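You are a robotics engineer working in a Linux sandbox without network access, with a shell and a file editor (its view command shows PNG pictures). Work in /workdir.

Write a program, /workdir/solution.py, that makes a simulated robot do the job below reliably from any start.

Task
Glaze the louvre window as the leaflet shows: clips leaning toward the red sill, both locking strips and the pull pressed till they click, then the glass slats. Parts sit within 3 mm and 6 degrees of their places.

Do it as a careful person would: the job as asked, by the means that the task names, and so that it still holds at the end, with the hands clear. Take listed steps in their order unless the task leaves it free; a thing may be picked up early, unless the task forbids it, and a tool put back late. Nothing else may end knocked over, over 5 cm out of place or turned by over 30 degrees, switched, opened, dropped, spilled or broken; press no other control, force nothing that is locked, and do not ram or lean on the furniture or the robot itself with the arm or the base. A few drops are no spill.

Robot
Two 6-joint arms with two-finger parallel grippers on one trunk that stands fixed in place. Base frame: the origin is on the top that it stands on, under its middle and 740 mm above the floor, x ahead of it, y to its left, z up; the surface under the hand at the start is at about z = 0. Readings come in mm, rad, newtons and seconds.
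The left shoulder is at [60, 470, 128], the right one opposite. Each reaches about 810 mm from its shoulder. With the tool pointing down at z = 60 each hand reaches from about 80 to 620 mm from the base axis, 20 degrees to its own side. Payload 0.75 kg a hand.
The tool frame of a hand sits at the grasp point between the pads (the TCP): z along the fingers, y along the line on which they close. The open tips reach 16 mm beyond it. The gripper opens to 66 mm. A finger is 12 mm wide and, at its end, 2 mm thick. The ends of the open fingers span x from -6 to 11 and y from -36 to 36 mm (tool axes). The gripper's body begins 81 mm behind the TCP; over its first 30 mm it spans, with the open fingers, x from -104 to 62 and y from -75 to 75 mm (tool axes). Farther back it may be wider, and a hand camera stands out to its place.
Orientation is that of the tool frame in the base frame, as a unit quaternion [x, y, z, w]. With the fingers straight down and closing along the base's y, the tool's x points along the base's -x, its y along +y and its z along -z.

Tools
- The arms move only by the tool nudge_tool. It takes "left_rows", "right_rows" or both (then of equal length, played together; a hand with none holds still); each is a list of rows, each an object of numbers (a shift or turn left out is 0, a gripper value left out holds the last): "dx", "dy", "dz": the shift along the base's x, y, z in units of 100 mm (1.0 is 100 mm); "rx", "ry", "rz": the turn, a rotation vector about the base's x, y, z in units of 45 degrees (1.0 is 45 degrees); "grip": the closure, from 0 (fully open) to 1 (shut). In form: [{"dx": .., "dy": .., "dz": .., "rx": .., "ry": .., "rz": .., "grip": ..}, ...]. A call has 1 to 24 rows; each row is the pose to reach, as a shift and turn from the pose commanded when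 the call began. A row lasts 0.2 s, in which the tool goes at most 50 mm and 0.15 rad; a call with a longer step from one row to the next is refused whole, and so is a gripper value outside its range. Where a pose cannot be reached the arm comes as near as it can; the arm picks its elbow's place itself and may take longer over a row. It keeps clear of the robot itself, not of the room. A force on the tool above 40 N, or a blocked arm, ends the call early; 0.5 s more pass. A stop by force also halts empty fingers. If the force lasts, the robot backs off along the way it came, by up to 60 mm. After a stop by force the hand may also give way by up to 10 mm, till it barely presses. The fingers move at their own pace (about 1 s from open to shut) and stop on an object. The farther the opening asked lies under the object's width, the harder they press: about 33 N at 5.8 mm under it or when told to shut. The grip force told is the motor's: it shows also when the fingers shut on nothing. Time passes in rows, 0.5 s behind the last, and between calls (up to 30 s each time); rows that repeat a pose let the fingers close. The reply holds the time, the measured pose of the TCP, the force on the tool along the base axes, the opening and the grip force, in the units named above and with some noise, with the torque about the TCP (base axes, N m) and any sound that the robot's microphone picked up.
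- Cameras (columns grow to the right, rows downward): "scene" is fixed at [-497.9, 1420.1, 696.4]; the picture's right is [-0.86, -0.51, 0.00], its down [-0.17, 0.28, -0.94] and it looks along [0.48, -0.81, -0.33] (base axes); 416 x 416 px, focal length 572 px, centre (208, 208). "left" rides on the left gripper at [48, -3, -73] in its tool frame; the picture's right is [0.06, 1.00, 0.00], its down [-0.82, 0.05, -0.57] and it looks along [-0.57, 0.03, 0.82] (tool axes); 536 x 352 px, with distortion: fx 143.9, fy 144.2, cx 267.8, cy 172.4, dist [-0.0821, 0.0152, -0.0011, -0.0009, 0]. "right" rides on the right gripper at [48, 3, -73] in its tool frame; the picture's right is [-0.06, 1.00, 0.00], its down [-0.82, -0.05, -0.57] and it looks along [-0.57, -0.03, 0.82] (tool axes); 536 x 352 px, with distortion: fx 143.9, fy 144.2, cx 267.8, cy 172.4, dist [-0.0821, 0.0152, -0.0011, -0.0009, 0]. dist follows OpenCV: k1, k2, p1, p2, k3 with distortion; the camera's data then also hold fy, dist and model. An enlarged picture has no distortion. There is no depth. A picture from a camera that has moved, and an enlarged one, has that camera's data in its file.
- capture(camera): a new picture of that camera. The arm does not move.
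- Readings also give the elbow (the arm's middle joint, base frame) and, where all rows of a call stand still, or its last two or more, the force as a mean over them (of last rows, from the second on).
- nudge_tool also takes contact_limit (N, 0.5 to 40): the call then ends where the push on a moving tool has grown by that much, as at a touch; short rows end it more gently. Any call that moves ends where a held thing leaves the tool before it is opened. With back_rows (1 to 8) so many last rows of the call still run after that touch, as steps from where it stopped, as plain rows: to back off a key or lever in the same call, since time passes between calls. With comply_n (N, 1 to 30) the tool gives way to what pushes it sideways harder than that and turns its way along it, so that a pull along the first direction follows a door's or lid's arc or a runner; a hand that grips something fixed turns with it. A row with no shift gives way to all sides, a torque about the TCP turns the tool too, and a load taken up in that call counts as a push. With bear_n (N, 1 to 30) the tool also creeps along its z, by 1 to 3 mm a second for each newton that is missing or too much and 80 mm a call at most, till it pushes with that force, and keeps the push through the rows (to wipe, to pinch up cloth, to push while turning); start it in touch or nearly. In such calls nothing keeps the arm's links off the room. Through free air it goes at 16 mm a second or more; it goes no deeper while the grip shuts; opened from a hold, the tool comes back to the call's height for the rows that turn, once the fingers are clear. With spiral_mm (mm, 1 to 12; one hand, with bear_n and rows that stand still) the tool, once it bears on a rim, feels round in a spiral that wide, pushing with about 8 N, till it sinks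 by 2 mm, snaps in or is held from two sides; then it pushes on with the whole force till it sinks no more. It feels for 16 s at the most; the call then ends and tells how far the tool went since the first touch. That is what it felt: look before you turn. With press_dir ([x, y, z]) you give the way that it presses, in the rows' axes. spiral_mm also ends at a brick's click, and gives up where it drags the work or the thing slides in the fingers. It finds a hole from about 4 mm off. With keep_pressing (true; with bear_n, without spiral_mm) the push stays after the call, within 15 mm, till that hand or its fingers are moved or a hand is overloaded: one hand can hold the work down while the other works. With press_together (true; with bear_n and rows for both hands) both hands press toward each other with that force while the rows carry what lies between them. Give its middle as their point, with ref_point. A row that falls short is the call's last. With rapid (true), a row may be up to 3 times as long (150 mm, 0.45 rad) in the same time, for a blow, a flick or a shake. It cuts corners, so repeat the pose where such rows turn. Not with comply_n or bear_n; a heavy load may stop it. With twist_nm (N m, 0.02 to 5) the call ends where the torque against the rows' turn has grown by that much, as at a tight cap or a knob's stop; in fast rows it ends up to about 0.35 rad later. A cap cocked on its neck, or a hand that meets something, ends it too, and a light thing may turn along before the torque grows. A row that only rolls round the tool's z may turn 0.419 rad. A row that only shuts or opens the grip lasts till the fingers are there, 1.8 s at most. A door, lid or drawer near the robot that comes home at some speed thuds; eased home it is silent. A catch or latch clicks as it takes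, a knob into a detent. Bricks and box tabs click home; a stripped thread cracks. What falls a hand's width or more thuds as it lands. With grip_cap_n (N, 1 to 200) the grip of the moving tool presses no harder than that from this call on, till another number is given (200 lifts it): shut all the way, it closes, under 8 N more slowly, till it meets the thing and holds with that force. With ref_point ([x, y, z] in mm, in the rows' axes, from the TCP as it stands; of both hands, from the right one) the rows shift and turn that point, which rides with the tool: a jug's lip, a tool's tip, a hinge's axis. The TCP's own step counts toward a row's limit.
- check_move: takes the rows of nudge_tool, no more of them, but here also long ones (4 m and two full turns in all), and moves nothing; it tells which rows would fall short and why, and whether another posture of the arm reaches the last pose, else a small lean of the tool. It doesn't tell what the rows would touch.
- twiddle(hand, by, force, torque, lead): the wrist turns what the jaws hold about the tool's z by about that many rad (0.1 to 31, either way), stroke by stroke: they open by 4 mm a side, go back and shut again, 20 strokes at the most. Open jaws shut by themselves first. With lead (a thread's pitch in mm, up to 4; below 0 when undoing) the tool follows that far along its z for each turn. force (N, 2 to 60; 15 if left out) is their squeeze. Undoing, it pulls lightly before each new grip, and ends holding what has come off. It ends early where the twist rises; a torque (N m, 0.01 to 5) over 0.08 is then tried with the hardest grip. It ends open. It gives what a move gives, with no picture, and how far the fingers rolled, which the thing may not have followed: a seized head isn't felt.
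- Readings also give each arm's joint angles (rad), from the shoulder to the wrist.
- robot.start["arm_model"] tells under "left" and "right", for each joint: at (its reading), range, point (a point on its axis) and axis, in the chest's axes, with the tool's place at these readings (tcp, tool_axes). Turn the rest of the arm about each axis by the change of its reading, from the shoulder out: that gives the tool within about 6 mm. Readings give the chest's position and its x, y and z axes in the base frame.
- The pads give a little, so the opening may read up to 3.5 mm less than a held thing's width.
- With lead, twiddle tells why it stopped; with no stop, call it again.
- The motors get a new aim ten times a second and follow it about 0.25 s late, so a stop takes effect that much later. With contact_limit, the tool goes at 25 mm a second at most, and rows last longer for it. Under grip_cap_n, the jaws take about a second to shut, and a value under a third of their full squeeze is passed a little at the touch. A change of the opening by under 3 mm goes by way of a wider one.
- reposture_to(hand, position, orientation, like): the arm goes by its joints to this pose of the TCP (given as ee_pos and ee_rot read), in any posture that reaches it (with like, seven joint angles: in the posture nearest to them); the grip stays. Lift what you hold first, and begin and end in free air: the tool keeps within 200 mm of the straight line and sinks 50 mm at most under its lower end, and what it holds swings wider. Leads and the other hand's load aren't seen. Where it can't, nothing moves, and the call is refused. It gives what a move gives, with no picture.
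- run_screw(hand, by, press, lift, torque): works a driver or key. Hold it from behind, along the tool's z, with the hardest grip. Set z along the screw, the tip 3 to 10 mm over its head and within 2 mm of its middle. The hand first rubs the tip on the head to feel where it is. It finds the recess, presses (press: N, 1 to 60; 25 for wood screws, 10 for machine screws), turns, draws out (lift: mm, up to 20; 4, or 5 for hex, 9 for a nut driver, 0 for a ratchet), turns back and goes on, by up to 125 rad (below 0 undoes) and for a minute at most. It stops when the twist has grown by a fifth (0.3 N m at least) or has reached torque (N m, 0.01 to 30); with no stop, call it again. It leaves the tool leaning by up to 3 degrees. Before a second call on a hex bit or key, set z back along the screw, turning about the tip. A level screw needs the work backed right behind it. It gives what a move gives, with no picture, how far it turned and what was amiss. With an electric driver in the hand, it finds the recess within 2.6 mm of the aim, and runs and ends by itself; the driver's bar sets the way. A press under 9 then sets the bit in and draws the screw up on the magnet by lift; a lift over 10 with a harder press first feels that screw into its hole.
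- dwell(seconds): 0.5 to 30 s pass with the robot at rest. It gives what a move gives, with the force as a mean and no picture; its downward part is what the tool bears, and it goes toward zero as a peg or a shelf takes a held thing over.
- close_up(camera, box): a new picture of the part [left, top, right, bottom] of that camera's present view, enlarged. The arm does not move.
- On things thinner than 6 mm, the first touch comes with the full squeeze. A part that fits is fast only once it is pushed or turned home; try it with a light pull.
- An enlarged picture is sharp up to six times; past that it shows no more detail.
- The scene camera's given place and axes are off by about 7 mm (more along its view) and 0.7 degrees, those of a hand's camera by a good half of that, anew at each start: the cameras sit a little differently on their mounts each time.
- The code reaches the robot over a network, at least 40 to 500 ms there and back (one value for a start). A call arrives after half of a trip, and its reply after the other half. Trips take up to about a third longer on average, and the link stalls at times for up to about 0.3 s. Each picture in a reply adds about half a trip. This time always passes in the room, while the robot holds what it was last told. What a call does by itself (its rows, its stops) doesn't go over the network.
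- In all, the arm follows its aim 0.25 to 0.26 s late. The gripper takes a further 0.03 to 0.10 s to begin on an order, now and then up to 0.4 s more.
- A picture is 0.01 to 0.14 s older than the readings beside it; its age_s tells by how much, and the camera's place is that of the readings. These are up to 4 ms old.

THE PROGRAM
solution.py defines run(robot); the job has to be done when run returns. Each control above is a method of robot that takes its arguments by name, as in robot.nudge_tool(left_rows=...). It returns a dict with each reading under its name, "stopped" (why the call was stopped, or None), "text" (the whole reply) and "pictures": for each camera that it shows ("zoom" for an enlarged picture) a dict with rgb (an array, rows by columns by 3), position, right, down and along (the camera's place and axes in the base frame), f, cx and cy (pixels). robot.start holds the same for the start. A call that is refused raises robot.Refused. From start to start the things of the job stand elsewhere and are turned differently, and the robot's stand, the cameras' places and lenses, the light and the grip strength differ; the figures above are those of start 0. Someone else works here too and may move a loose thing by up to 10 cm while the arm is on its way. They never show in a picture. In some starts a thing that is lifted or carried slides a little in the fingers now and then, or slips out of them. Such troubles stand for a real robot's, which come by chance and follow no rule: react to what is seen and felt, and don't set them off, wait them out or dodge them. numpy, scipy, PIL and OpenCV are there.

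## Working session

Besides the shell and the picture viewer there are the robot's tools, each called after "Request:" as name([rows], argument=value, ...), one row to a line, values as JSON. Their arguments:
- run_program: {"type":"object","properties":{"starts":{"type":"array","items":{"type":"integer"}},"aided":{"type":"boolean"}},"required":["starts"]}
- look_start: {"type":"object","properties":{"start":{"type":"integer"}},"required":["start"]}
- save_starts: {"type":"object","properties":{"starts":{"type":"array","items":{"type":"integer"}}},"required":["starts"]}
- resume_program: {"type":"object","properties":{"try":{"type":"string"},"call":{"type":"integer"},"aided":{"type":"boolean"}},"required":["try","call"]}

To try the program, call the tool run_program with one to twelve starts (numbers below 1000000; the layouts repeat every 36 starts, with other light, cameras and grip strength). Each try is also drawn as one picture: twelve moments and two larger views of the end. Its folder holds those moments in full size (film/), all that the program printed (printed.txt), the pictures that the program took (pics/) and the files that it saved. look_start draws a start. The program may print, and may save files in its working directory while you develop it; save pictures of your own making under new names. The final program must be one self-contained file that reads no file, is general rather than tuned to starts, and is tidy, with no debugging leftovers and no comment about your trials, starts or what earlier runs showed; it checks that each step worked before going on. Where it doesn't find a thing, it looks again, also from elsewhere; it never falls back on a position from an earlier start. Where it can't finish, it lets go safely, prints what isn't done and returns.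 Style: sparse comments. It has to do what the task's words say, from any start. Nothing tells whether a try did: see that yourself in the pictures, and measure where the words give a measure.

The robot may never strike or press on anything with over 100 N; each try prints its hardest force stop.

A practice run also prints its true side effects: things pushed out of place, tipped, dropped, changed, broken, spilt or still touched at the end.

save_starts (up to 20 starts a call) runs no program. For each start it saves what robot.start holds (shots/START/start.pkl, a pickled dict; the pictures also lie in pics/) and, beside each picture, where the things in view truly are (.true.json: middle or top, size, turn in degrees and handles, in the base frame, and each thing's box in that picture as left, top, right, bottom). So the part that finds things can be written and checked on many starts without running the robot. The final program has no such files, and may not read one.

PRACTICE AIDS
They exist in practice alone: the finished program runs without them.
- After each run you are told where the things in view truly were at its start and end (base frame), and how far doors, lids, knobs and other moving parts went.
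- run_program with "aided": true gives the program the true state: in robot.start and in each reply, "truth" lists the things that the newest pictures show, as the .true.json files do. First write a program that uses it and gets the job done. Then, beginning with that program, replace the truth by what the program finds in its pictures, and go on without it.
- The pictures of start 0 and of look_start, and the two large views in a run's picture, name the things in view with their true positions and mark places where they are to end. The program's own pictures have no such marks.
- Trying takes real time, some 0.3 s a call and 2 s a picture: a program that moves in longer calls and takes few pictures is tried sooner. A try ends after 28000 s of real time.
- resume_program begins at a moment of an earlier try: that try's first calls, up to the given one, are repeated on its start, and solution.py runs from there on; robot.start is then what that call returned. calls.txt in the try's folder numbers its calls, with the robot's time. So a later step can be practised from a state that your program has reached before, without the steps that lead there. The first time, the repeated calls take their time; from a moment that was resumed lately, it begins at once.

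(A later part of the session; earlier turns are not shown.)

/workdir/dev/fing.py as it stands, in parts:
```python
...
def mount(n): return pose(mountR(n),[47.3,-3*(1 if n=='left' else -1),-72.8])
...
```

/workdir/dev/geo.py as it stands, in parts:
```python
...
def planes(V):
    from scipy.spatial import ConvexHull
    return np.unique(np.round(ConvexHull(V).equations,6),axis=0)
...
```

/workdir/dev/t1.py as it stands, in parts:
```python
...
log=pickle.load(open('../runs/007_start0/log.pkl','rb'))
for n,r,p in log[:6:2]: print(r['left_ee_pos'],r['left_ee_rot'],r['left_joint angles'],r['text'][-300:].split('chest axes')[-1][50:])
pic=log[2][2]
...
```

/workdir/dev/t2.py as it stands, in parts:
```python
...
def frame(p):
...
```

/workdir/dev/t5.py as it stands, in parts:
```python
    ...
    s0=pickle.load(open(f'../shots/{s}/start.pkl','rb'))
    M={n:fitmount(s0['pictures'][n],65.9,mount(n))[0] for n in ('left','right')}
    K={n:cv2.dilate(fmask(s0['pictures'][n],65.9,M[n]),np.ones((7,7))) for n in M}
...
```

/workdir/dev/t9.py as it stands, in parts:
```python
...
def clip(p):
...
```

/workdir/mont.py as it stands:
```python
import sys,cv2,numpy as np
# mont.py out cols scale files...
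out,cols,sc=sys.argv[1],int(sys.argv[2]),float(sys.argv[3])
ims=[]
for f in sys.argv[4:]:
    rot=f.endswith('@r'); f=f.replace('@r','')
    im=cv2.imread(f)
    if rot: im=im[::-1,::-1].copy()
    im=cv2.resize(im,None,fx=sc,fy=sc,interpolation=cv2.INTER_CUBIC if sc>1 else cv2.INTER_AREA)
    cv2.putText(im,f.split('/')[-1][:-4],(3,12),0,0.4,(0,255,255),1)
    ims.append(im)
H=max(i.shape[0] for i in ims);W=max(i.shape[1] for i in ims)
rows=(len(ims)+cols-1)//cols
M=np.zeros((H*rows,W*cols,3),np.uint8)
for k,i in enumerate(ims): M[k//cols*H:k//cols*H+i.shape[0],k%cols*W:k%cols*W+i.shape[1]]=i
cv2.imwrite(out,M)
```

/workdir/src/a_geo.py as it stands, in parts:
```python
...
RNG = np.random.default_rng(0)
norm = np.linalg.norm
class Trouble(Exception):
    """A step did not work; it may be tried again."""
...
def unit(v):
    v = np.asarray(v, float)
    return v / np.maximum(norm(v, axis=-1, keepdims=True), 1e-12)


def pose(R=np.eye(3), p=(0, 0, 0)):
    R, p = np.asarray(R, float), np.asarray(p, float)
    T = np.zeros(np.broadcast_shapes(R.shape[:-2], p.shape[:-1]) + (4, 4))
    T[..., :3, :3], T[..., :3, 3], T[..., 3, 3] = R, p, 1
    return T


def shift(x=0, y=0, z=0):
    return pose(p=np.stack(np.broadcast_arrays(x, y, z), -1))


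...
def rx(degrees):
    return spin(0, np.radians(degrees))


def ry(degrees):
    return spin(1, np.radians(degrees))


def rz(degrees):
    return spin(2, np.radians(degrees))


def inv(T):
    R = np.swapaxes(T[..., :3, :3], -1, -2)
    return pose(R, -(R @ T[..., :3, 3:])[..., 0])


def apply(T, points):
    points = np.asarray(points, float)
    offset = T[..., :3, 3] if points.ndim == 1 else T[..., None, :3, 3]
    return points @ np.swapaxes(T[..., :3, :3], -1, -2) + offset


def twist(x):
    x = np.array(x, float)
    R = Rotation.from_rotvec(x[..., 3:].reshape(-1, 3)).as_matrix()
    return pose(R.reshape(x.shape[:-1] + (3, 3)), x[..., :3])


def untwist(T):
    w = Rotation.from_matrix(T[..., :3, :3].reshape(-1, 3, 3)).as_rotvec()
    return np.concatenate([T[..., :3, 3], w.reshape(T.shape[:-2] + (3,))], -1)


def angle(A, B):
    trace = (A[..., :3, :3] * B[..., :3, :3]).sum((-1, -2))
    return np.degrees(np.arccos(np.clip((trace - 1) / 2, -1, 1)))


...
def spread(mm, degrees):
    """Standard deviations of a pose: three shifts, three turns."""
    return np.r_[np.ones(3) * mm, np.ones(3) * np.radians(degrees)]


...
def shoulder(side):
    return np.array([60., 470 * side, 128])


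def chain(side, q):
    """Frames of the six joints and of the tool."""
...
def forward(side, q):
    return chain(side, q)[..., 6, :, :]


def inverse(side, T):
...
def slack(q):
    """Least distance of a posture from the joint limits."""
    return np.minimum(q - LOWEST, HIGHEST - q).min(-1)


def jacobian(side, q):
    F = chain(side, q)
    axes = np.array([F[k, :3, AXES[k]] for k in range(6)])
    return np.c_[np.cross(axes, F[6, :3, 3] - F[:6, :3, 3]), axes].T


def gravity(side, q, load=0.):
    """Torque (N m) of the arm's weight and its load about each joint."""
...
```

```bash
cd /workdir/src; python3 - <<'E'
import pickle,glob
from a_geo import *
np.set_printoptions(precision=1,suppress=True,linewidth=170)
log=pickle.load(open(sorted(glob.glob('../runs/*_start9/log.pkl'))[-1],'rb'))
tags=list(dict.fromkeys(l[0] for l in log))
def E(l):
    A,B=forward(1,l[2]),forward(1,l[1][-1]); return np.r_[A[:3,3]-B[:3,3],untwist(A@inv(B))[3:]*1e3]
for t in tags:
    e=np.array([E(l) for l in log if l[0]==t]); print(t,e.mean(0),e.std(0))
R=[l for l in log if l[0]=='ramp']
for l in R:
    q=l[2]; J=jacobian(1,q); tq=J.T@np.r_[np.array(l[4])*1e-3,l[5]]
    print(E(l),tq.round(1),tq[3:].round(2)*100)
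print(jacobian(1,q))
E
```

```text
rest [ -2.1  -1.5 -17.2  25.4  23.8  -3.1] [0.  0.1 0.1 0.1 0.1 0.1]
dither1.3_1 [ -2.3   1.  -13.9  24.2  21.   -2.8] [0.8 0.4 1.8 3.1 2.2 1.5]
dither1.3_2 [ -2.2   1.3 -12.7  21.9  19.4  -1.3] [0.8 1.1 1.1 3.  2.5 1.2]
dither2_1 [ -1.2   0.9 -12.3  20.5  18.5  -0.1] [1.1 0.5 0.6 2.1 2.7 1. ]
dither2_2 [ -2.    1.3 -12.8  21.5  19.3  -0.3] [0.7 0.5 0.8 1.9 1.8 0.7]
back [ -0.6   4.1 -22.   43.8  30.6  -1.5] [1.4 1.1 1.2 2.7 2.3 2.8]
app0.008_1 [-2.9 -0.9 -3.9  6.1  7.9 -0.9] [0.7 0.7 0.9 2.9 1.4 1.3]
app0.008_5 [-3.1 -1.5 -5.2  5.1  8.  -3.1] [0.5 0.5 0.9 2.4 2.8 1. ]
app0.02_1 [-3.6 -0.6 -4.8  4.3  7.4 -0.3] [0.5 0.8 0.8 2.3 1.7 1.7]
app0.02_5 [-2.8 -1.4 -4.   3.6  8.3 -3.3] [0.3 0.4 0.5 1.4 1.3 1.2]
ramp [-3.4 -0.3 -5.7  7.9  9.9 -3.5] [0.5 0.7 0.9 3.4 3.1 1.2]
[-3.1 -1.  -3.7  5.6  5.4 -3.6] [-0.3 -1.8 -1.9 -0.1 -0.7 -0.1] [-12. -72. -14.]
[-3.1 -1.6 -4.4  4.2  5.3 -3.5] [ 0.1 -1.9 -1.5  0.  -0.2 -0.2] [  0. -21. -15.]
[-3.8 -2.2 -5.2  2.8  5.7 -5.9] [-0.5 -1.7 -2.1 -0.2 -0.8 -0.2] [-19. -81. -15.]
[-3.5 -0.7 -5.3  8.7  6.8 -5.3] [-0.2 -1.  -0.5 -0.2  0.1 -0.2] [-23.  13. -17.]
[-3.4 -0.9 -5.9  6.1  6.2 -4.7] [-0.3 -1.8 -2.  -0.1 -0.6 -0.1] [-12. -63. -11.]
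[-3.8  0.5 -6.7 13.5 10.4 -3.8] [-0.  -0.2  1.7 -0.3  1.4 -0.2] [-30. 139. -16.]
[-3.1  0.4 -6.2  8.5 12.2 -2.6] [-0.1 -0.9  0.5 -0.1  0.8 -0.1] [ -8.  81. -11.]
[-3.3 -0.3 -5.5  5.6 11.3 -2.5] [-0.1 -0.8 -0.9 -0.  -0.3 -0.1] [ -3. -34. -11.]
[-3.1  1.2 -6.8 12.4 13.  -2.2] [ 0.5  0.   1.8 -0.   1.4 -0.1] [ -3. 140.  -9.]
[-3.4  0.6 -6.6 11.1 13.2 -1.9] [-0.2 -0.8 -0.1 -0.2  0.4 -0.2] [-18.  42. -15.]
[-2.9 -0.5 -5.8  5.6 10.  -2.9] [-0.4 -1.5 -1.8 -0.1 -0.7 -0.1] [-14. -66. -14.]
[-3.5  0.3 -5.5 10.7 11.4 -2.2] [-0.3 -0.4  0.8 -0.3  0.8 -0.1] [-31.  83. -11.]
[-3.  -0.3 -4.9  5.7  8.7 -1.6] [-0.6 -1.6 -1.1 -0.3 -0.1 -0.1] [-28.  -9. -11.]
[-3.6 -0.8 -5.7  3.6  8.9 -1.9] [-0.7 -1.1 -1.8 -0.3 -0.8 -0.1] [-25. -82. -10.]
[-4.1  0.8 -6.5 13.3 12.3 -2.1] [-0.4 -0.2  1.8 -0.4  1.5 -0.1] [-42. 149.  -9.]
[-3.8  0.4 -6.3 10.5 10.9 -2.9] [-0.2 -0.4  0.8 -0.3  0.9 -0.2] [-32.  92. -16.]
[-3.   0.7 -6.6 11.4 11.9 -3.2] [-0.  -0.2  1.8 -0.2  1.4 -0.1] [-24. 142. -14.]
[-3.1 -0.1 -5.9  7.8 10.6 -3. ] [-0.3 -0.3  0.7 -0.3  0.8 -0.1] [-27.  84. -10.]
[-2.5 -0.5 -5.2  3.9  8.9 -3.3] [-0.2 -1.5 -1.7 -0.1 -0.6 -0.1] [ -7. -60. -14.]
[-2.8  0.2 -4.9  8.3  8.9 -3.2] [ 0.2 -1.1  0.1 -0.   0.6 -0.1] [ -2.  57. -12.]
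[-3.  -0.5 -4.4  6.1  7.7 -3.3] [-0.6 -1.5 -1.1 -0.3 -0.1 -0.1] [-32. -11. -12.]
[-2.5 -0.8 -4.5  1.5  5.8 -3.9] [-0.5 -1.4 -1.4 -0.3 -0.3 -0.1] [-26. -35. -15.]
[-2.5 -0.5 -4.3  4.2  4.5 -3.8] [-0.3 -1.8 -0.9 -0.2  0.1 -0.1] [-18.   5. -11.]
[-3.  -1.1 -5.   2.8  5.2 -3.9] [-0.3 -1.7 -1.7 -0.1 -0.5 -0.1] [ -8. -46.  -9.]
[-4.   0.2 -7.  11.9 14.  -5.6] [-0.4  0.2  1.8 -0.3  1.3 -0.1] [-29. 127.  -9.]
[-4.2 -0.5 -6.3  9.7 13.3 -5.2] [-0.1 -0.4  0.9 -0.1  0.9 -0.1] [-11.  94. -14.]
[-4.  -0.3 -6.4 10.  13.7 -4.7] [-0.4 -0.3  0.6 -0.2  0.7 -0.1] [-19.  71. -10.]
[-3.9 -0.2 -6.6  9.5 13.3 -4.7] [-0.2 -0.7  0.6 -0.2  0.9 -0.1] [-16.  89. -11.]
[-3.6 -0.2 -7.  10.2 13.4 -4.9] [-0.1 -0.9  0.6 -0.1  1.  -0.1] [-10.  98. -11.]
[-3.6 -0.1 -7.2 10.7 13.6 -4.3] [ 0.4 -0.6  0.5  0.1  0.8 -0.1] [ 10.  78. -10.]
[[ 350.6   -2.9 -159.   154.2 -120.1    0. ]
 [ 322.8    3.6  197.5  116.5  159.6    0. ]
 [  -0.  -475.5 -297.8   31.1   -2.1    0. ]
 [   0.     0.8    0.8    0.6    0.8    0.1]
 [   0.     0.6    0.6   -0.8    0.6    0.1]
 [   1.     0.     0.    -0.2    0.2   -1. ]]
```

```bash
cd /workdir; ls runs/009_start0/pics/*.png | tail -8; python3 mont.py v/a.png 3 1 $(ls runs/009_start0/pics/*.png | tail -7 | sed -n '1,4p;7p') runs/009_start0/pics/$(ls runs/009_start0/pics | grep zoom.png | sed -n 1p)
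```

```text
runs/009_start0/pics/017_zoom.png
runs/009_start0/pics/022_zoom.png
runs/009_start0/pics/025_zoom.png
runs/009_start0/pics/027_zoom.png
runs/009_start0/pics/028_zoom.png
runs/009_start0/pics/036_zoom.png
runs/009_start0/pics/037_zoom.png
runs/009_start0/pics/038_zoom.png
```

View /workdir/v/a.png

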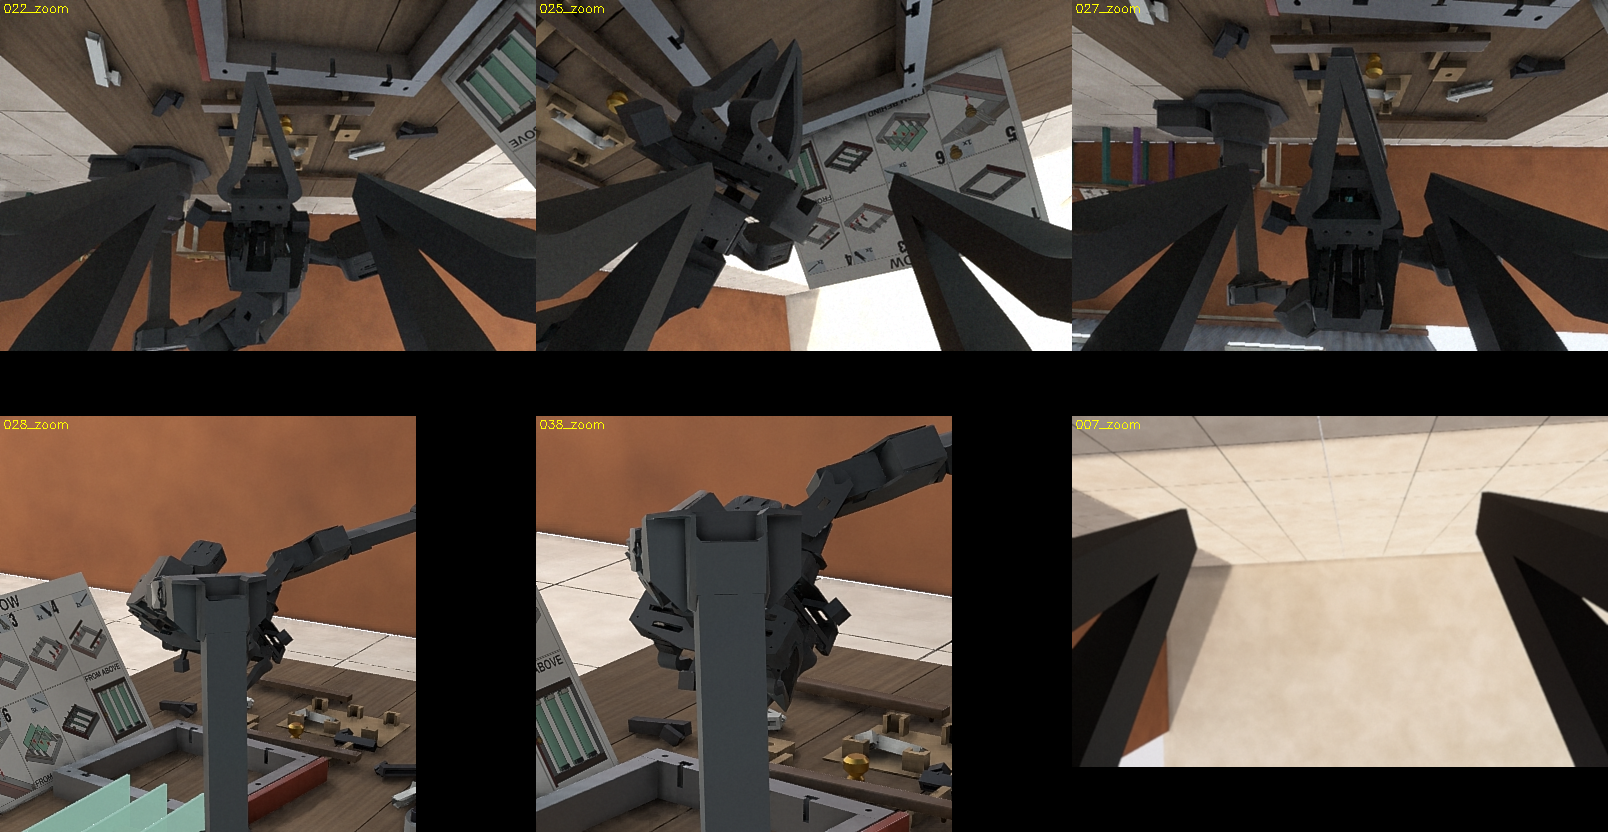

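```bash
cd /workdir/src; cat > b_shapes.py <<'E'


# ---------------------------------------------------------------- shapes

def box(x, y, z, T=np.eye(4)):
    return apply(T, list(product(x, y, z)))


def lathe(profile, sides=20):
    """Convex body of revolution about z from (radius, height) pairs."""
    a = np.arange(sides) * 2 * np.pi / sides
    return np.concatenate([np.c_[r * np.cos(a), r * np.sin(a), np.full(sides, z)] for r, z in profile])


class Solid:
    """A union of convex pieces; with a step, also sample points along its edges."""

    def __init__(self, pieces, step=None, marks=()):
        self.pieces = [np.asarray(p, float) for p in pieces]
        hulls = [ConvexHull(p) for p in self.pieces]
        faces = [np.unique(h.equations.round(4), axis=0) for h in hulls]
        self.planes = np.array([np.resize(f, (max(map(len, faces)), 4)) for f in faces])
        self.corners = np.concatenate(self.pieces)
        self.low, self.high = self.corners.min(0), self.corners.max(0)
        self.middle, self.radius = (self.low + self.high) / 2, norm(self.high - self.low) / 2
        if step:
            edges = [(*h.points[np.intersect1d(h.simplices[i], h.simplices[j])], *h.equations[[i, j], :3])
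                     for h in hulls for i, row in enumerate(h.neighbors) for j in row
                     if i < j and h.equations[i, :3] @ h.equations[j, :3] < .999]
            samples = self.sample(edges, step)
            at, _, one, two = samples
            dot = (one * two).sum(1, keepdims=True)
            probes = (one + two, one * 1.5 - two * (.5 + dot), two * 1.5 - one * (.5 + dot))
            samples = samples[:, np.all([self.distance(at + .1 * unit(p)) > 0 for p in probes], 0)]
            self.sharp = (samples[2] * samples[3]).sum(1) < .8
            if len(marks):
                samples = np.concatenate([samples, self.sample(marks, step / 3)], 1)
                self.sharp = np.r_[self.sharp, np.ones(samples.shape[1] - len(self.sharp), bool)]
            self.at, self.tangent, *self.normals = samples

    @staticmethod
    def sample(edges, step):
        rows = []
        for a, b, one, two in edges:
            n = max(1, round(norm(b - a) / step))
            rows += [(a + (b - a) * (k + .5) / n, unit(b - a), one, two) for k in range(n)]
        return np.swapaxes(np.array(rows, float), 0, 1)

    def heights(self, points):
        flat = self.planes.reshape(-1, 4)
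        return (flat[:, :3] @ points.T + flat[:, 3:]).reshape(self.planes.shape[:2] + (-1,))

    def distance(self, points):
        return self.heights(points).max(1).min(0)

    def hides(self, points, eye):
        """Which points are hidden from the eye."""
        ray = eye - points
        t = np.clip(((self.middle - points) * ray).sum(1) / (ray * ray).sum(1), 0, 1)
        near = norm(points + t[:, None] * ray - self.middle, axis=1) < self.radius
        a, b = self.heights(points[near]), self.heights(eye[None])
        t = a / (a - b + 1e-12)
        enter, leave = np.where(a > 0, t, 0).max(1), np.where(b > 0, t, 1).min(1)
        near[near] = ((enter < leave) & ~((a > 0) & (b > 0)).any(1)).any(0)
        return near


def outline(points, z):
    up = np.array([0, 0, 1.])
    points = [np.array([*p, z], float) for p in points]
    return [(a, b, up, up) for a, b in zip(points, points[1:])]


FRAME_TOP = 40
SLOT_Y = (-54, 21, 96)
STRIP_X, STRIP_Y, PEG_Y = 134.4, 6, 120
PULL_HOLE = (0, -123.4)


def make_frame():
    pieces = [box((-156, 156), (-146, -134), (0, 40)), box((-120, 120), (-134, -112), (0, 40)),
              box((-120, 120), (124, 146), (0, 40))]
    circle = np.c_[np.cos(np.arange(13) * np.pi / 6), np.sin(np.arange(13) * np.pi / 6)]
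    slot = np.array([(120, -3.2), (126, -3.2), (126, -7.15), (134.3, -7.15), (134.3, 7.15), (126, 7.15),
                     (126, 3.2), (120, 3.2)])
    marks = outline(4.1 * circle + PULL_HOLE, FRAME_TOP)
    for s in (-1, 1):
        pieces.append(box((120 * s, 147.7 * s), (-134, 146), (0, 40)))
        for y in SLOT_Y:
            marks += outline(slot * (s, 1) + (0, y), FRAME_TOP)
        for y in (-PEG_Y, PEG_Y):
            marks += outline(3.2 * circle + (s * STRIP_X, STRIP_Y + y), FRAME_TOP)
    return Solid(pieces, 4, marks)


def make_clip(s):
    """Origin: foot of the channel, on the back of its web; s = 1 has the groove toward +x."""
    lean = rx(30)
    pieces = [box((0, 2.6), (-7, 7), (0, 64), lean), box((0, 15), (-7, 7), (0, 4), lean),
              box((-5.7, 1.8), (-11, -5), (-2, 18)),
              np.r_[box((-13.8, -5.7), (-14.95, -1.05), (-2.7, 18)), box((-12.6, -6.9), (-13.7, -2.3), (-4,))]]
    for side in (-1, 1):
        pieces.append(np.r_[box((0, 15), (3 * side, 7 * side), (0, 64), lean),
                            box((0, 15), (5.8 * side, 7 * side), (72,), lean)])
    return Solid([p * (s, 1, 1) for p in pieces], 1.5)


FRAME = make_frame()
CLIPS = {'white': make_clip(1), 'black': make_clip(-1)}
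SLAT = Solid([box((-116, 116), (-2.5, 2.5), (0, 90))], 3)


def hand_solid(width):
    """What the hand hides from a camera, in the tool's frame."""
    finger = [(x, y, z) for x, z, ys in ((-2, 16.5, (-.2, 2)), (9, 16.5, (-.2, 2)), (20, -33, (4, 21)),
                                         (23, -53, (5, 24)), (-27, -53, (6, 24))) for y in ys]
    knuckle = [(x, y, z) for y in (5.5, 26)
               for x, z in ((20, -34), (28, -44), (31, -50), (31, -57), (27, -62), (-27, -62), (-27, -50))]
    carriage = [(x, y, z) for x in (-22, 22) for y, z in ((7, -60), (28, -60), (7, -82), (44, -82))]
    pieces = [(np.array(p) + (0, width / 2, 0)) * (1, s, 1) for p in (finger, knuckle, carriage) for s in (-1, 1)]
    return Solid(pieces + [box((-32, 26), (-75, 75), (-150, -81)), box((-106, -32), (-23, 23), (-135, -90))])


def hand_balls(width):
    """Balls (x, y, z, radius) that fill the hand."""
    balls = []
    for z in (14, 9, 3, -5, -15, -28, -45, -65):
        back = 16 - z
        inner, outer = .094 * back, min(1.5 + .39 * back, 26)
        r = max(2, .6 * (outer - inner))
        for x in np.linspace(max(-1.5 - .355 * back, -26) + r, 8.4 + (.21 if z > -40 else .3) * back - r, 3):
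            balls += [(x, s * (width + inner + outer) / 2, z, r) for s in (-1, 1)]
    balls += [(x, y, -99, 19) for x in (-14, 10) for y in (-58, -29, 0, 29, 58)]
    balls += [(-85, -10, -112, 26), (-85, 10, -112, 26), (-48, 0, -125, 22), (0, -24, -135, 34), (0, 24, -135, 34)]
    return np.array(balls + [(0, 0, -175, 36), (53, 0, -81, 20)])


def clearance(centres, radii, bodies):
    """Least gap between each set of balls and the table or the given (solid, pose) pairs."""
    points = centres.reshape(-1, 3)
    radii = np.broadcast_to(radii, centres.shape[:-1]).ravel()
    gaps = points[:, 2] - radii + 4
    for solid, T in bodies:
        corners = apply(T, solid.corners)
        near = np.flatnonzero(points[:, 2] - radii < corners[:, 2].max() + 30)
        for k in (0, 1):
            at, reach = points[near, k], radii[near] + 30
            near = near[(at > corners[:, k].min() - reach) & (at < corners[:, k].max() + reach)]
        if len(near):
            gaps[near] = np.minimum(gaps[near], solid.distance(apply(inv(T), points[near])) - radii[near])
    return np.minimum(gaps.reshape(centres.shape[:-1]).min(-1), 30)


def ball_gap(a, ra, b, rb):
    squares = (a * a).sum(-1)[..., :, None] + (b * b).sum(-1)[..., None, :] - 2 * a @ np.swapaxes(b, -1, -2)
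    return (np.sqrt(np.maximum(squares, 0)) - ra[:, None] - rb).min((-1, -2))


FIXTURES = [(Solid([lathe(((110, 0), (110, 22)), 8), lathe(((78, 0), (78, 170)), 8),
                    box((-200, 0), (-60, 60), (0, 85))]), shift(60, 470 * s)) for s in (-1, 1)]
FIXTURES.append((Solid([lathe(((55, 0), (55, 90)), 8), box((-150, 40), (-35, 35), (0, 900))]), shift()))
E
cat > d_arm.py <<'E'


# ---------------------------------------------------------------- the arms

SAG = np.array([0, 2.4, 2.5, 10, 4, 0]) * 1e-3
FRICTION = np.array([4.5, 12.5, 8, 2.5, 3, 3.5]) * 1e-3
LINK_BALLS = ((1, (0, 0, 0), 60), (1, (0, 0, 100), 35), (1, (0, 0, 160), 35), (1, (0, 0, 220), 40),
              (1, (20, 0, 285), 60), (2, (0, 0, 0), 55), (2, (0, 0, 60), 35), (2, (0, 0, 110), 30),
              (2, (0, 0, 160), 36), (2, (0, 0, 205), 38), (2, (0, 0, 255), 40), (2, (0, 0, 300), 42))
OPEN = 66.


class Arm:
    """One arm: its readings, its calibration and its motion."""

    def __init__(self, rig, name):
        self.rig, self.name, self.side = rig, name, 1 if name == 'left' else -1
        along = unit([-.5735, .034 * self.side, .8182])
        down = unit(np.cross(along, [.0595 * self.side, 1, 0]))
        self.given_mount = pose(np.c_[np.cross(down, along), down, along], [47.7, -2.8 * self.side, -73.1])
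        self.mount = self.given_mount
        self.errors = np.zeros(23)
        self.bias = np.zeros((2, 6))
        self.camera_offsets = []
        self.aim = self.held = None
        self.update()

    @property
    def other(self):
        return self.rig.arms[self.side > 0]

    @property
    def width(self):
        return self.rig.reading[self.name + '_gripper_width']

    def update(self):
        """Joint values, made finer by the reading of the tool's pose."""
        reading, s = self.rig.reading, self.side
        q = np.array(reading[self.name + '_joint angles'])[[0, 1, 3, 4, 5, 6]] * [-s, 1, 1, -s, 1, -s]
        T = pose(Rotation.from_quat(reading[self.name + '_ee_rot']).as_matrix(), reading[self.name + '_ee_pos'])
        F, J, weight = forward(s, q), jacobian(s, q), spread(.1, .06) ** -2
        miss = np.r_[T[:3, 3] - F[:3, 3], untwist(T @ inv(F))[3:]]
        self.q = q + np.linalg.solve(J.T * weight @ J + np.eye(6) * 4e6, J.T @ (weight * miss))

    def corrections(self, q, errors):
        """Joint offsets and flex, and the pose error of the arm's foot."""
        flex = np.r_[0, errors[6:11]] if errors.ndim == 1 else np.c_[np.zeros(len(errors)), errors[:, 6:11]]
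        foot = pose(p=shoulder(self.side))
        return errors[..., :6] + flex * gravity(self.side, q), foot @ twist(errors[..., 11:17]) @ inv(foot)

    def tool(self, q=None, errors=None):
        """True pose of the tool at these joint readings."""
        q = self.q if q is None else q
        offsets, foot = self.corrections(q, self.errors if errors is None else errors)
        return foot @ forward(self.side, q + offsets)

    def solve(self, T):
        """Joint readings at which the tool truly has this pose."""
        q = inverse(self.side, inv(self.corrections(self.q, self.errors)[1]) @ T)
        return q - self.corrections(q, self.errors)[0]

    def balls(self, q, width=None, held=None):
        hand = hand_balls(self.width if width is None else width)
        if held:
            part, grip = held
            hand = np.r_[hand, np.c_[apply(grip, part.balls[:, :3]), part.balls[:, 3]]]
        links = chain(self.side, q + self.errors[:6])
        centres = [apply(links[..., k, :, :], [at]) for k, at, _ in LINK_BALLS]
        centres.append(apply(self.tool(q), hand[:, :3]))
        return np.concatenate(centres, -2), np.r_[[r for *_, r in LINK_BALLS], hand[:, 3]]

    def room(self, q, bodies, width=None, held=None, alone=False):
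        """Gap (up to 30 mm) to the bodies and to the other arm; negative out of reach."""
        centres, radii = self.balls(q, width, held)
        gap = clearance(centres[..., 2:, :], radii[2:], bodies + FIXTURES)
        first = len(LINK_BALLS)
        gap = np.minimum(gap, ball_gap(centres[..., :5, :], radii[:5], centres[..., first - 1:, :], radii[first - 1:]))
        if not alone:
            gap = np.minimum(gap, ball_gap(centres, radii, *self.other.balls(self.other.q, held=self.other.held)))
        return np.where(slack(q) > 0, gap, -99)

    def sync(self):
        """Make the commanded pose known again by naming it outright."""
        aim = self.q - self.sag(self.q)
        T = forward(self.side, aim)
        self.rig.call('reposture_to', hand=self.name, position=T[:3, 3].tolist(),
                      orientation=Rotation.from_matrix(T[:3, :3]).as_quat().tolist())
        self.aim = aim

    def sag(self, q):
        return SAG * gravity(self.side, q, self.held[0].mass if self.held else 0)

    def aim_for(self, q, way):
        """Command that makes up for sag and for friction in joints that move this way."""
        return (q - self.sag(q) + way * FRICTION
                - self.bias[0] * (1 - way) / 2 - self.bias[1] * (1 + way) / 2)

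    def play(self, aims, opening=None, **options):
        """Command these joint values, one to a row."""
        rows = [self.aim]
        for aim in aims:
            a, b = forward(self.side, np.array([rows[-1], aim]))
            n = int(max(norm(a[:3, 3] - b[:3, 3]) / 47, angle(a, b) / 8.2)) + 1
            rows += list(np.linspace(rows[-1], aim, n + 1)[1:])
        for first in range(1, len(rows), 24):
            batch = np.array(rows[first:first + 24])
            start, T = forward(self.side, self.aim), forward(self.side, batch)
            steps = np.c_[(T[:, :3, 3] - start[:3, 3]) / 100, untwist(T @ inv(start))[:, 3:] / (np.pi / 4)]
            grip = {} if opening is None else {'grip': float(np.clip(1 - opening / OPEN, 0, 1))}
            steps = [dict(zip(('dx', 'dy', 'dz', 'rx', 'ry', 'rz'), step), **grip) for step in steps.tolist()]
            stopped = self.rig.call('nudge_tool', **{self.name + '_rows': steps}, **options)['stopped']
            self.aim = batch[-1]
            if stopped:
                self.sync()
                raise Trouble(f'the {self.name} arm stopped: {stopped}')

    def follow(self, path, pace=1., opening=None):
        """Run along a joint path, easing in and out of each leg."""
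        aims = []
        for a, b in zip(path, path[1:]):
            T = forward(self.side, np.linspace(a, b, 30))
            length = np.r_[0, np.maximum(norm(np.diff(T[:, :3, 3], axis=0), axis=1) / 45,
                                         angle(T[1:], T[:-1]) / 7.8).cumsum()] / pace + np.arange(30) * 1e-6
            ease = min(1., length[-1] / 2)
            marks = np.r_[ease * .5, np.linspace(ease, length[-1] - ease, int(length[-1] - 2 * ease) + 2)[1:],
                          length[-1] - ease * .3, length[-1]][-2 if length[-1] < .7 else 0:]
            share = np.interp(marks, length, np.linspace(0, 1, 30))
            aims += list(self.aim_for(a + share[:, None] * (b - a), np.clip((b - a) / .004, -1, 1)))
        self.play(aims, opening)

    def route(self, goal, bodies):
        """A collision-free joint path, by way of one or two other postures if need be."""
        def room(q):
            return self.room(q, bodies, held=self.held)

        ends = np.array([self.q, goal])
        allowed = np.minimum(room(ends) - 1.5, 18)

        def free(a, b):
            n = int(abs(b - a) @ [40, 40, 35, 15, 20, 8]) + 3
            q = np.linspace(a, b, n)[1:-1]
            away = (abs(q[:, None] - ends) @ [400, 400, 350, 150, 200, 80])
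            need = np.minimum((allowed + .08 * away).min(1), 18)
            return all((room(q[k::4]) > need[k::4]).all() for k in range(min(4, len(q))))

        if free(*ends):
            return list(ends)
        tools = self.tool(ends)
        near = [self.solve(shift(z=up) @ tools @ shift(z=-back))
                for up, back in ((40, 0), (0, 50), (90, 0), (50, 50), (160, 0), (110, 70), (240, 0))]
        vias = np.r_[np.concatenate(near), [self.rest(), (near[4][0] + near[4][1]) / 2]]
        for attempt in range(3):
            if attempt:
                extra = ends[0] + RNG.random((40, 1)) * (ends[1] - ends[0]) + RNG.normal(size=(40, 6)) * .3 * attempt
                vias = np.r_[vias, extra - [0, .25, .1, 0, 0, 0]]
            vias = vias[room(vias) > 12]
            checked = {}

            def leg(i, j):
                if (i, j) not in checked:
                    checked[i, j] = free(nodes[i], nodes[j])
                return checked[i, j]

            nodes = np.r_[ends, vias]
            cost = (abs(nodes[:, None] - nodes) * [2, 2, 2, 1, 1, 1]).max(-1) + .3
            options = [(0, i, 1) for i in range(2, len(nodes))]
            options += [(0, i, j, 1) for i, j in product(range(2, len(nodes)), repeat=2) if i != j]
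            for option in sorted(options, key=lambda o: cost[o[:-1], o[1:]].sum()):
                if len(checked) > 150:
                    break
                if leg(*option[:2]) and leg(*option[-2:]) and leg(*option[1:3]):
                    return list(nodes[list(option)])
        raise Trouble(f'no free path for the {self.name} arm')

    def rest(self):
        return np.array([.1 * self.side, -.55, 1.75, 0, 1.6, 0])
E
cat > x_survey.py <<'E'

import pickle
def slim(r): return {k:v for k,v in r.items() if k not in('pictures','text')}
class Rig:
    def __init__(s,robot):
        s.robot,s.reading=robot,robot.start; s.n=0
        s.arms=[Arm(s,'left'),Arm(s,'right')]
    def call(s,tool,**kw):
        s.n+=1
        s.reading=getattr(s.robot,tool)(**kw)
        for a in s.arms: a.update()
        return s.reading
SURVEY=(((330, 220, 410), (330, 40), 0), ((190, 60, 400), (380, 0), 70), ((440, 10, 400), (300, 10), -95),
        ((450, 260, 410), (500, 260), -70), ((270, 250, 400), (130, 210), 90), ((400, 500, 400), (380, 470), 0))
def eye_pose(arm,eye,target,roll):
    z=unit(np.subtract(target,eye)); x=rz(roll)[:3,:3]@[-1,0,0]; y=unit(np.cross(z,x))
    R=pose(np.c_[np.cross(y,z),y,z])@ry(6)
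    return pose(R[:3,:3],eye-R[:3,:3]@arm.mount[:3,3])
def survey_qs(arm):
    return [arm.solve(eye_pose(arm,np.array(e)*(1,arm.side,1),(t[0],t[1]*arm.side,0),r*arm.side)) for e,t,r in SURVEY]
def run(robot):
    rig=Rig(robot); L,R=rig.arms; log=[]
    bodies=[(Solid([box((100,480),(-300,650),(0,110)),box((480,850),(-250,450),(0,270))]),shift())]
    def shot(a,q,b=(90,0,446,234)):
        a.follow(a.route(q,bodies)); a.play([a.aim])
        rig.n+=1; p=robot.close_up(camera=a.name,box=list(b))['pictures']['zoom']
        log.append((a.name,slim(rig.reading),a.aim,p))
    L.sync();R.sync()
    ql,qr=survey_qs(L),survey_qs(R)
    for q in qr[3:]: shot(R,q)
    R.follow(R.route(R.rest(),bodies))
    for q in ql: shot(L,q)
    L.follow(L.route(L.rest(),bodies))
    for q in qr[:3]: shot(R,q)
    if robot.start['left_ee_pos'][0]==345.7:
        for b in ((200,40,300,140),(200,-20,350,80),(260,60,280,160),(250,100,290,126)):
            try:
                p=robot.close_up(camera='right',box=list(b))['pictures']['zoom']; print(b,p['rgb'].shape,p['f'],p['cx'],p['cy'])
            except Exception as e: print(b,e)
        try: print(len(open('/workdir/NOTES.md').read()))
        except Exception as e: print(e)
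    pickle.dump((log,slim(robot.start),{k:v for k,v in robot.start['pictures'].items()}),open('log.pkl','wb'))
E
cat a_geo.py b_shapes.py d_arm.py x_survey.py > ../solution.py; cd ..; OMP_NUM_THREADS=1 python3 - <<'E'
import time;t=time.time()
from solution import *
print(time.time()-t,len(FRAME.at),len(CLIPS['white'].at))
np.set_printoptions(precision=2,suppress=True)
class Rb: start=pickle.load(open('shots/0/start.pkl','rb'))
rig=Rig(Rb)
bodies=[(Solid([box((100,480),(-300,650),(0,110)),box((480,850),(-250,450),(0,270))]),shift())]
for a in rig.arms:
    print(a.tool(a.rest())[:3,3])
    for q in survey_qs(a)+[a.rest()]:
        t=time.time()
        try: n=len(a.route(q,bodies))
        except Trouble: n=None
        print(q,a.tool(q)[:3,3],a.room(q,bodies),n,round(time.time()-t,2)); a.q=q
E
```

```text
0.53584885597229 1430 694
[299.3  494.01 335.33]
[-0.54  0.15  1.06 -0.42  1.78 -0.64] [369.8  191.33 337.74] 30.0 2 0.02
[-1.29  0.    1.3   0.31  1.49 -2.46] [233.96  87.93 329.9 ] 30.0 2 0.02
[-0.89  0.85  0.2  -0.27  2.37  0.61] [324.07  82.01 243.68] -99.0 None 0.83
[-0.59  0.67  0.2   0.17  2.25  0.74] [461.8  232.63 320.98] -99.0 None 0.04
[-0.54 -0.21  1.52 -0.38  1.98 -2.27] [240.57 282.32 324.4 ] 30.0 None 0.17
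[ 0.1   0.25  0.94 -0.07  2.12  0.08] [435.88 496.84 320.44] 30.0 2 0.02
[ 0.1  -0.55  1.75  0.    1.6   0.  ] [299.3  494.01 335.33] 30.0 2 0.02
[ 299.3  -494.01  335.33]
[0.54 0.15 1.06 0.42 1.78 0.64] [ 369.8  -191.33  337.74] 30.0 2 0.02
[ 1.29  0.    1.3  -0.31  1.49  2.46] [233.96 -87.93 329.9 ] 30.0 2 0.02
[ 0.89  0.85  0.2   0.27  2.37 -0.61] [324.07 -82.01 243.68] -99.0 None 0.89
[ 0.59  0.67  0.2  -0.17  2.25 -0.74] [ 461.8  -232.63  320.98] -99.0 None 0.07
[ 0.54 -0.21  1.52  0.38  1.98  2.27] [ 240.57 -282.32  324.4 ] 30.0 None 0.27
[-0.1   0.25  0.94  0.07  2.12 -0.08] [ 435.88 -496.84  320.44] 30.0 2 0.02
[-0.1  -0.55  1.75  0.    1.6   0.  ] [ 299.3  -494.01  335.33] 30.0 2 0.02
```

```bash
cd /workdir/src; python3 - <<'E'
s=open('x_survey.py').read()
a=s.index('SURVEY=');b=s.index('def eye_pose')
s=s[:a]+'''SURVEY=(((320, 220, 410), (330, 50), 0), ((190, 70, 400), (360, 0), 60), ((330, 160, 370), (340, -10), -140),
        ((370, 320, 410), (540, 250), -30), ((200, 330, 400), (150, 200), -60), ((360, 500, 400), (380, 470), 0))
'''+s[b:]
open('x_survey.py','w').write(s)
E
cat a_geo.py b_shapes.py d_arm.py x_survey.py > ../solution.py; cd ..; OMP_NUM_THREADS=1 python3 - <<'E'
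import time;t=time.time()
from solution import *
np.set_printoptions(precision=2,suppress=True)
class Rb: start=pickle.load(open('shots/0/start.pkl','rb'))
rig=Rig(Rb)
bodies=[(Solid([box((100,480),(-300,650),(0,110)),box((480,850),(-250,450),(0,270))]),shift())]
for a in rig.arms:
    for q in survey_qs(a)+[a.rest()]:
        t=time.time()
        try: n=len(a.route(q,bodies))
        except Trouble: n=None
        print(q,a.tool(q)[:3,3],a.room(q,bodies),n,round(time.time()-t,2)); a.q=q
E
```

```text
[-0.56  0.12  1.1  -0.38  1.76 -0.65] [361.54 193.18 338.01] 30.0 2 0.02
[-1.25 -0.01  1.3   0.24  1.49 -2.26] [236.87  93.79 330.26] 30.0 2 0.02
[-0.93  0.06  1.27 -0.13  1.45  1.53] [301.86 103.43 309.71] 30.0 2 0.02
[-0.47  0.05  1.1   0.04  1.67  0.08] [431.81 291.3  355.39] 30.0 2 0.02
[-0.67 -0.34  1.58 -0.3   1.88  0.27] [214.5  274.86 333.85] 30.0 2 0.02
[ 0.12  0.05  1.19 -0.07  1.97  0.09] [403.62 497.14 324.4 ] 30.0 2 0.02
[ 0.1  -0.55  1.75  0.    1.6   0.  ] [299.3  494.01 335.33] 30.0 2 0.02
[0.56 0.12 1.1  0.38 1.76 0.65] [ 361.54 -193.18  338.01] 30.0 2 0.02
[ 1.25 -0.01  1.3  -0.24  1.49  2.26] [236.87 -93.79 330.26] 30.0 2 0.02
[ 0.93  0.06  1.27  0.13  1.45 -1.53] [ 301.86 -103.43  309.71] 30.0 2 0.02
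[ 0.47  0.05  1.1  -0.04  1.67 -0.08] [ 431.81 -291.3   355.39] 30.0 2 0.02
[ 0.67 -0.34  1.58  0.3   1.88 -0.27] [ 214.5  -274.86  333.85] 30.0 2 0.02
[-0.12  0.05  1.19  0.07  1.97 -0.09] [ 403.62 -497.14  324.4 ] 30.0 2 0.02
[-0.1  -0.55  1.75  0.    1.6   0.  ] [ 299.3  -494.01  335.33] 30.0 2 0.02
```

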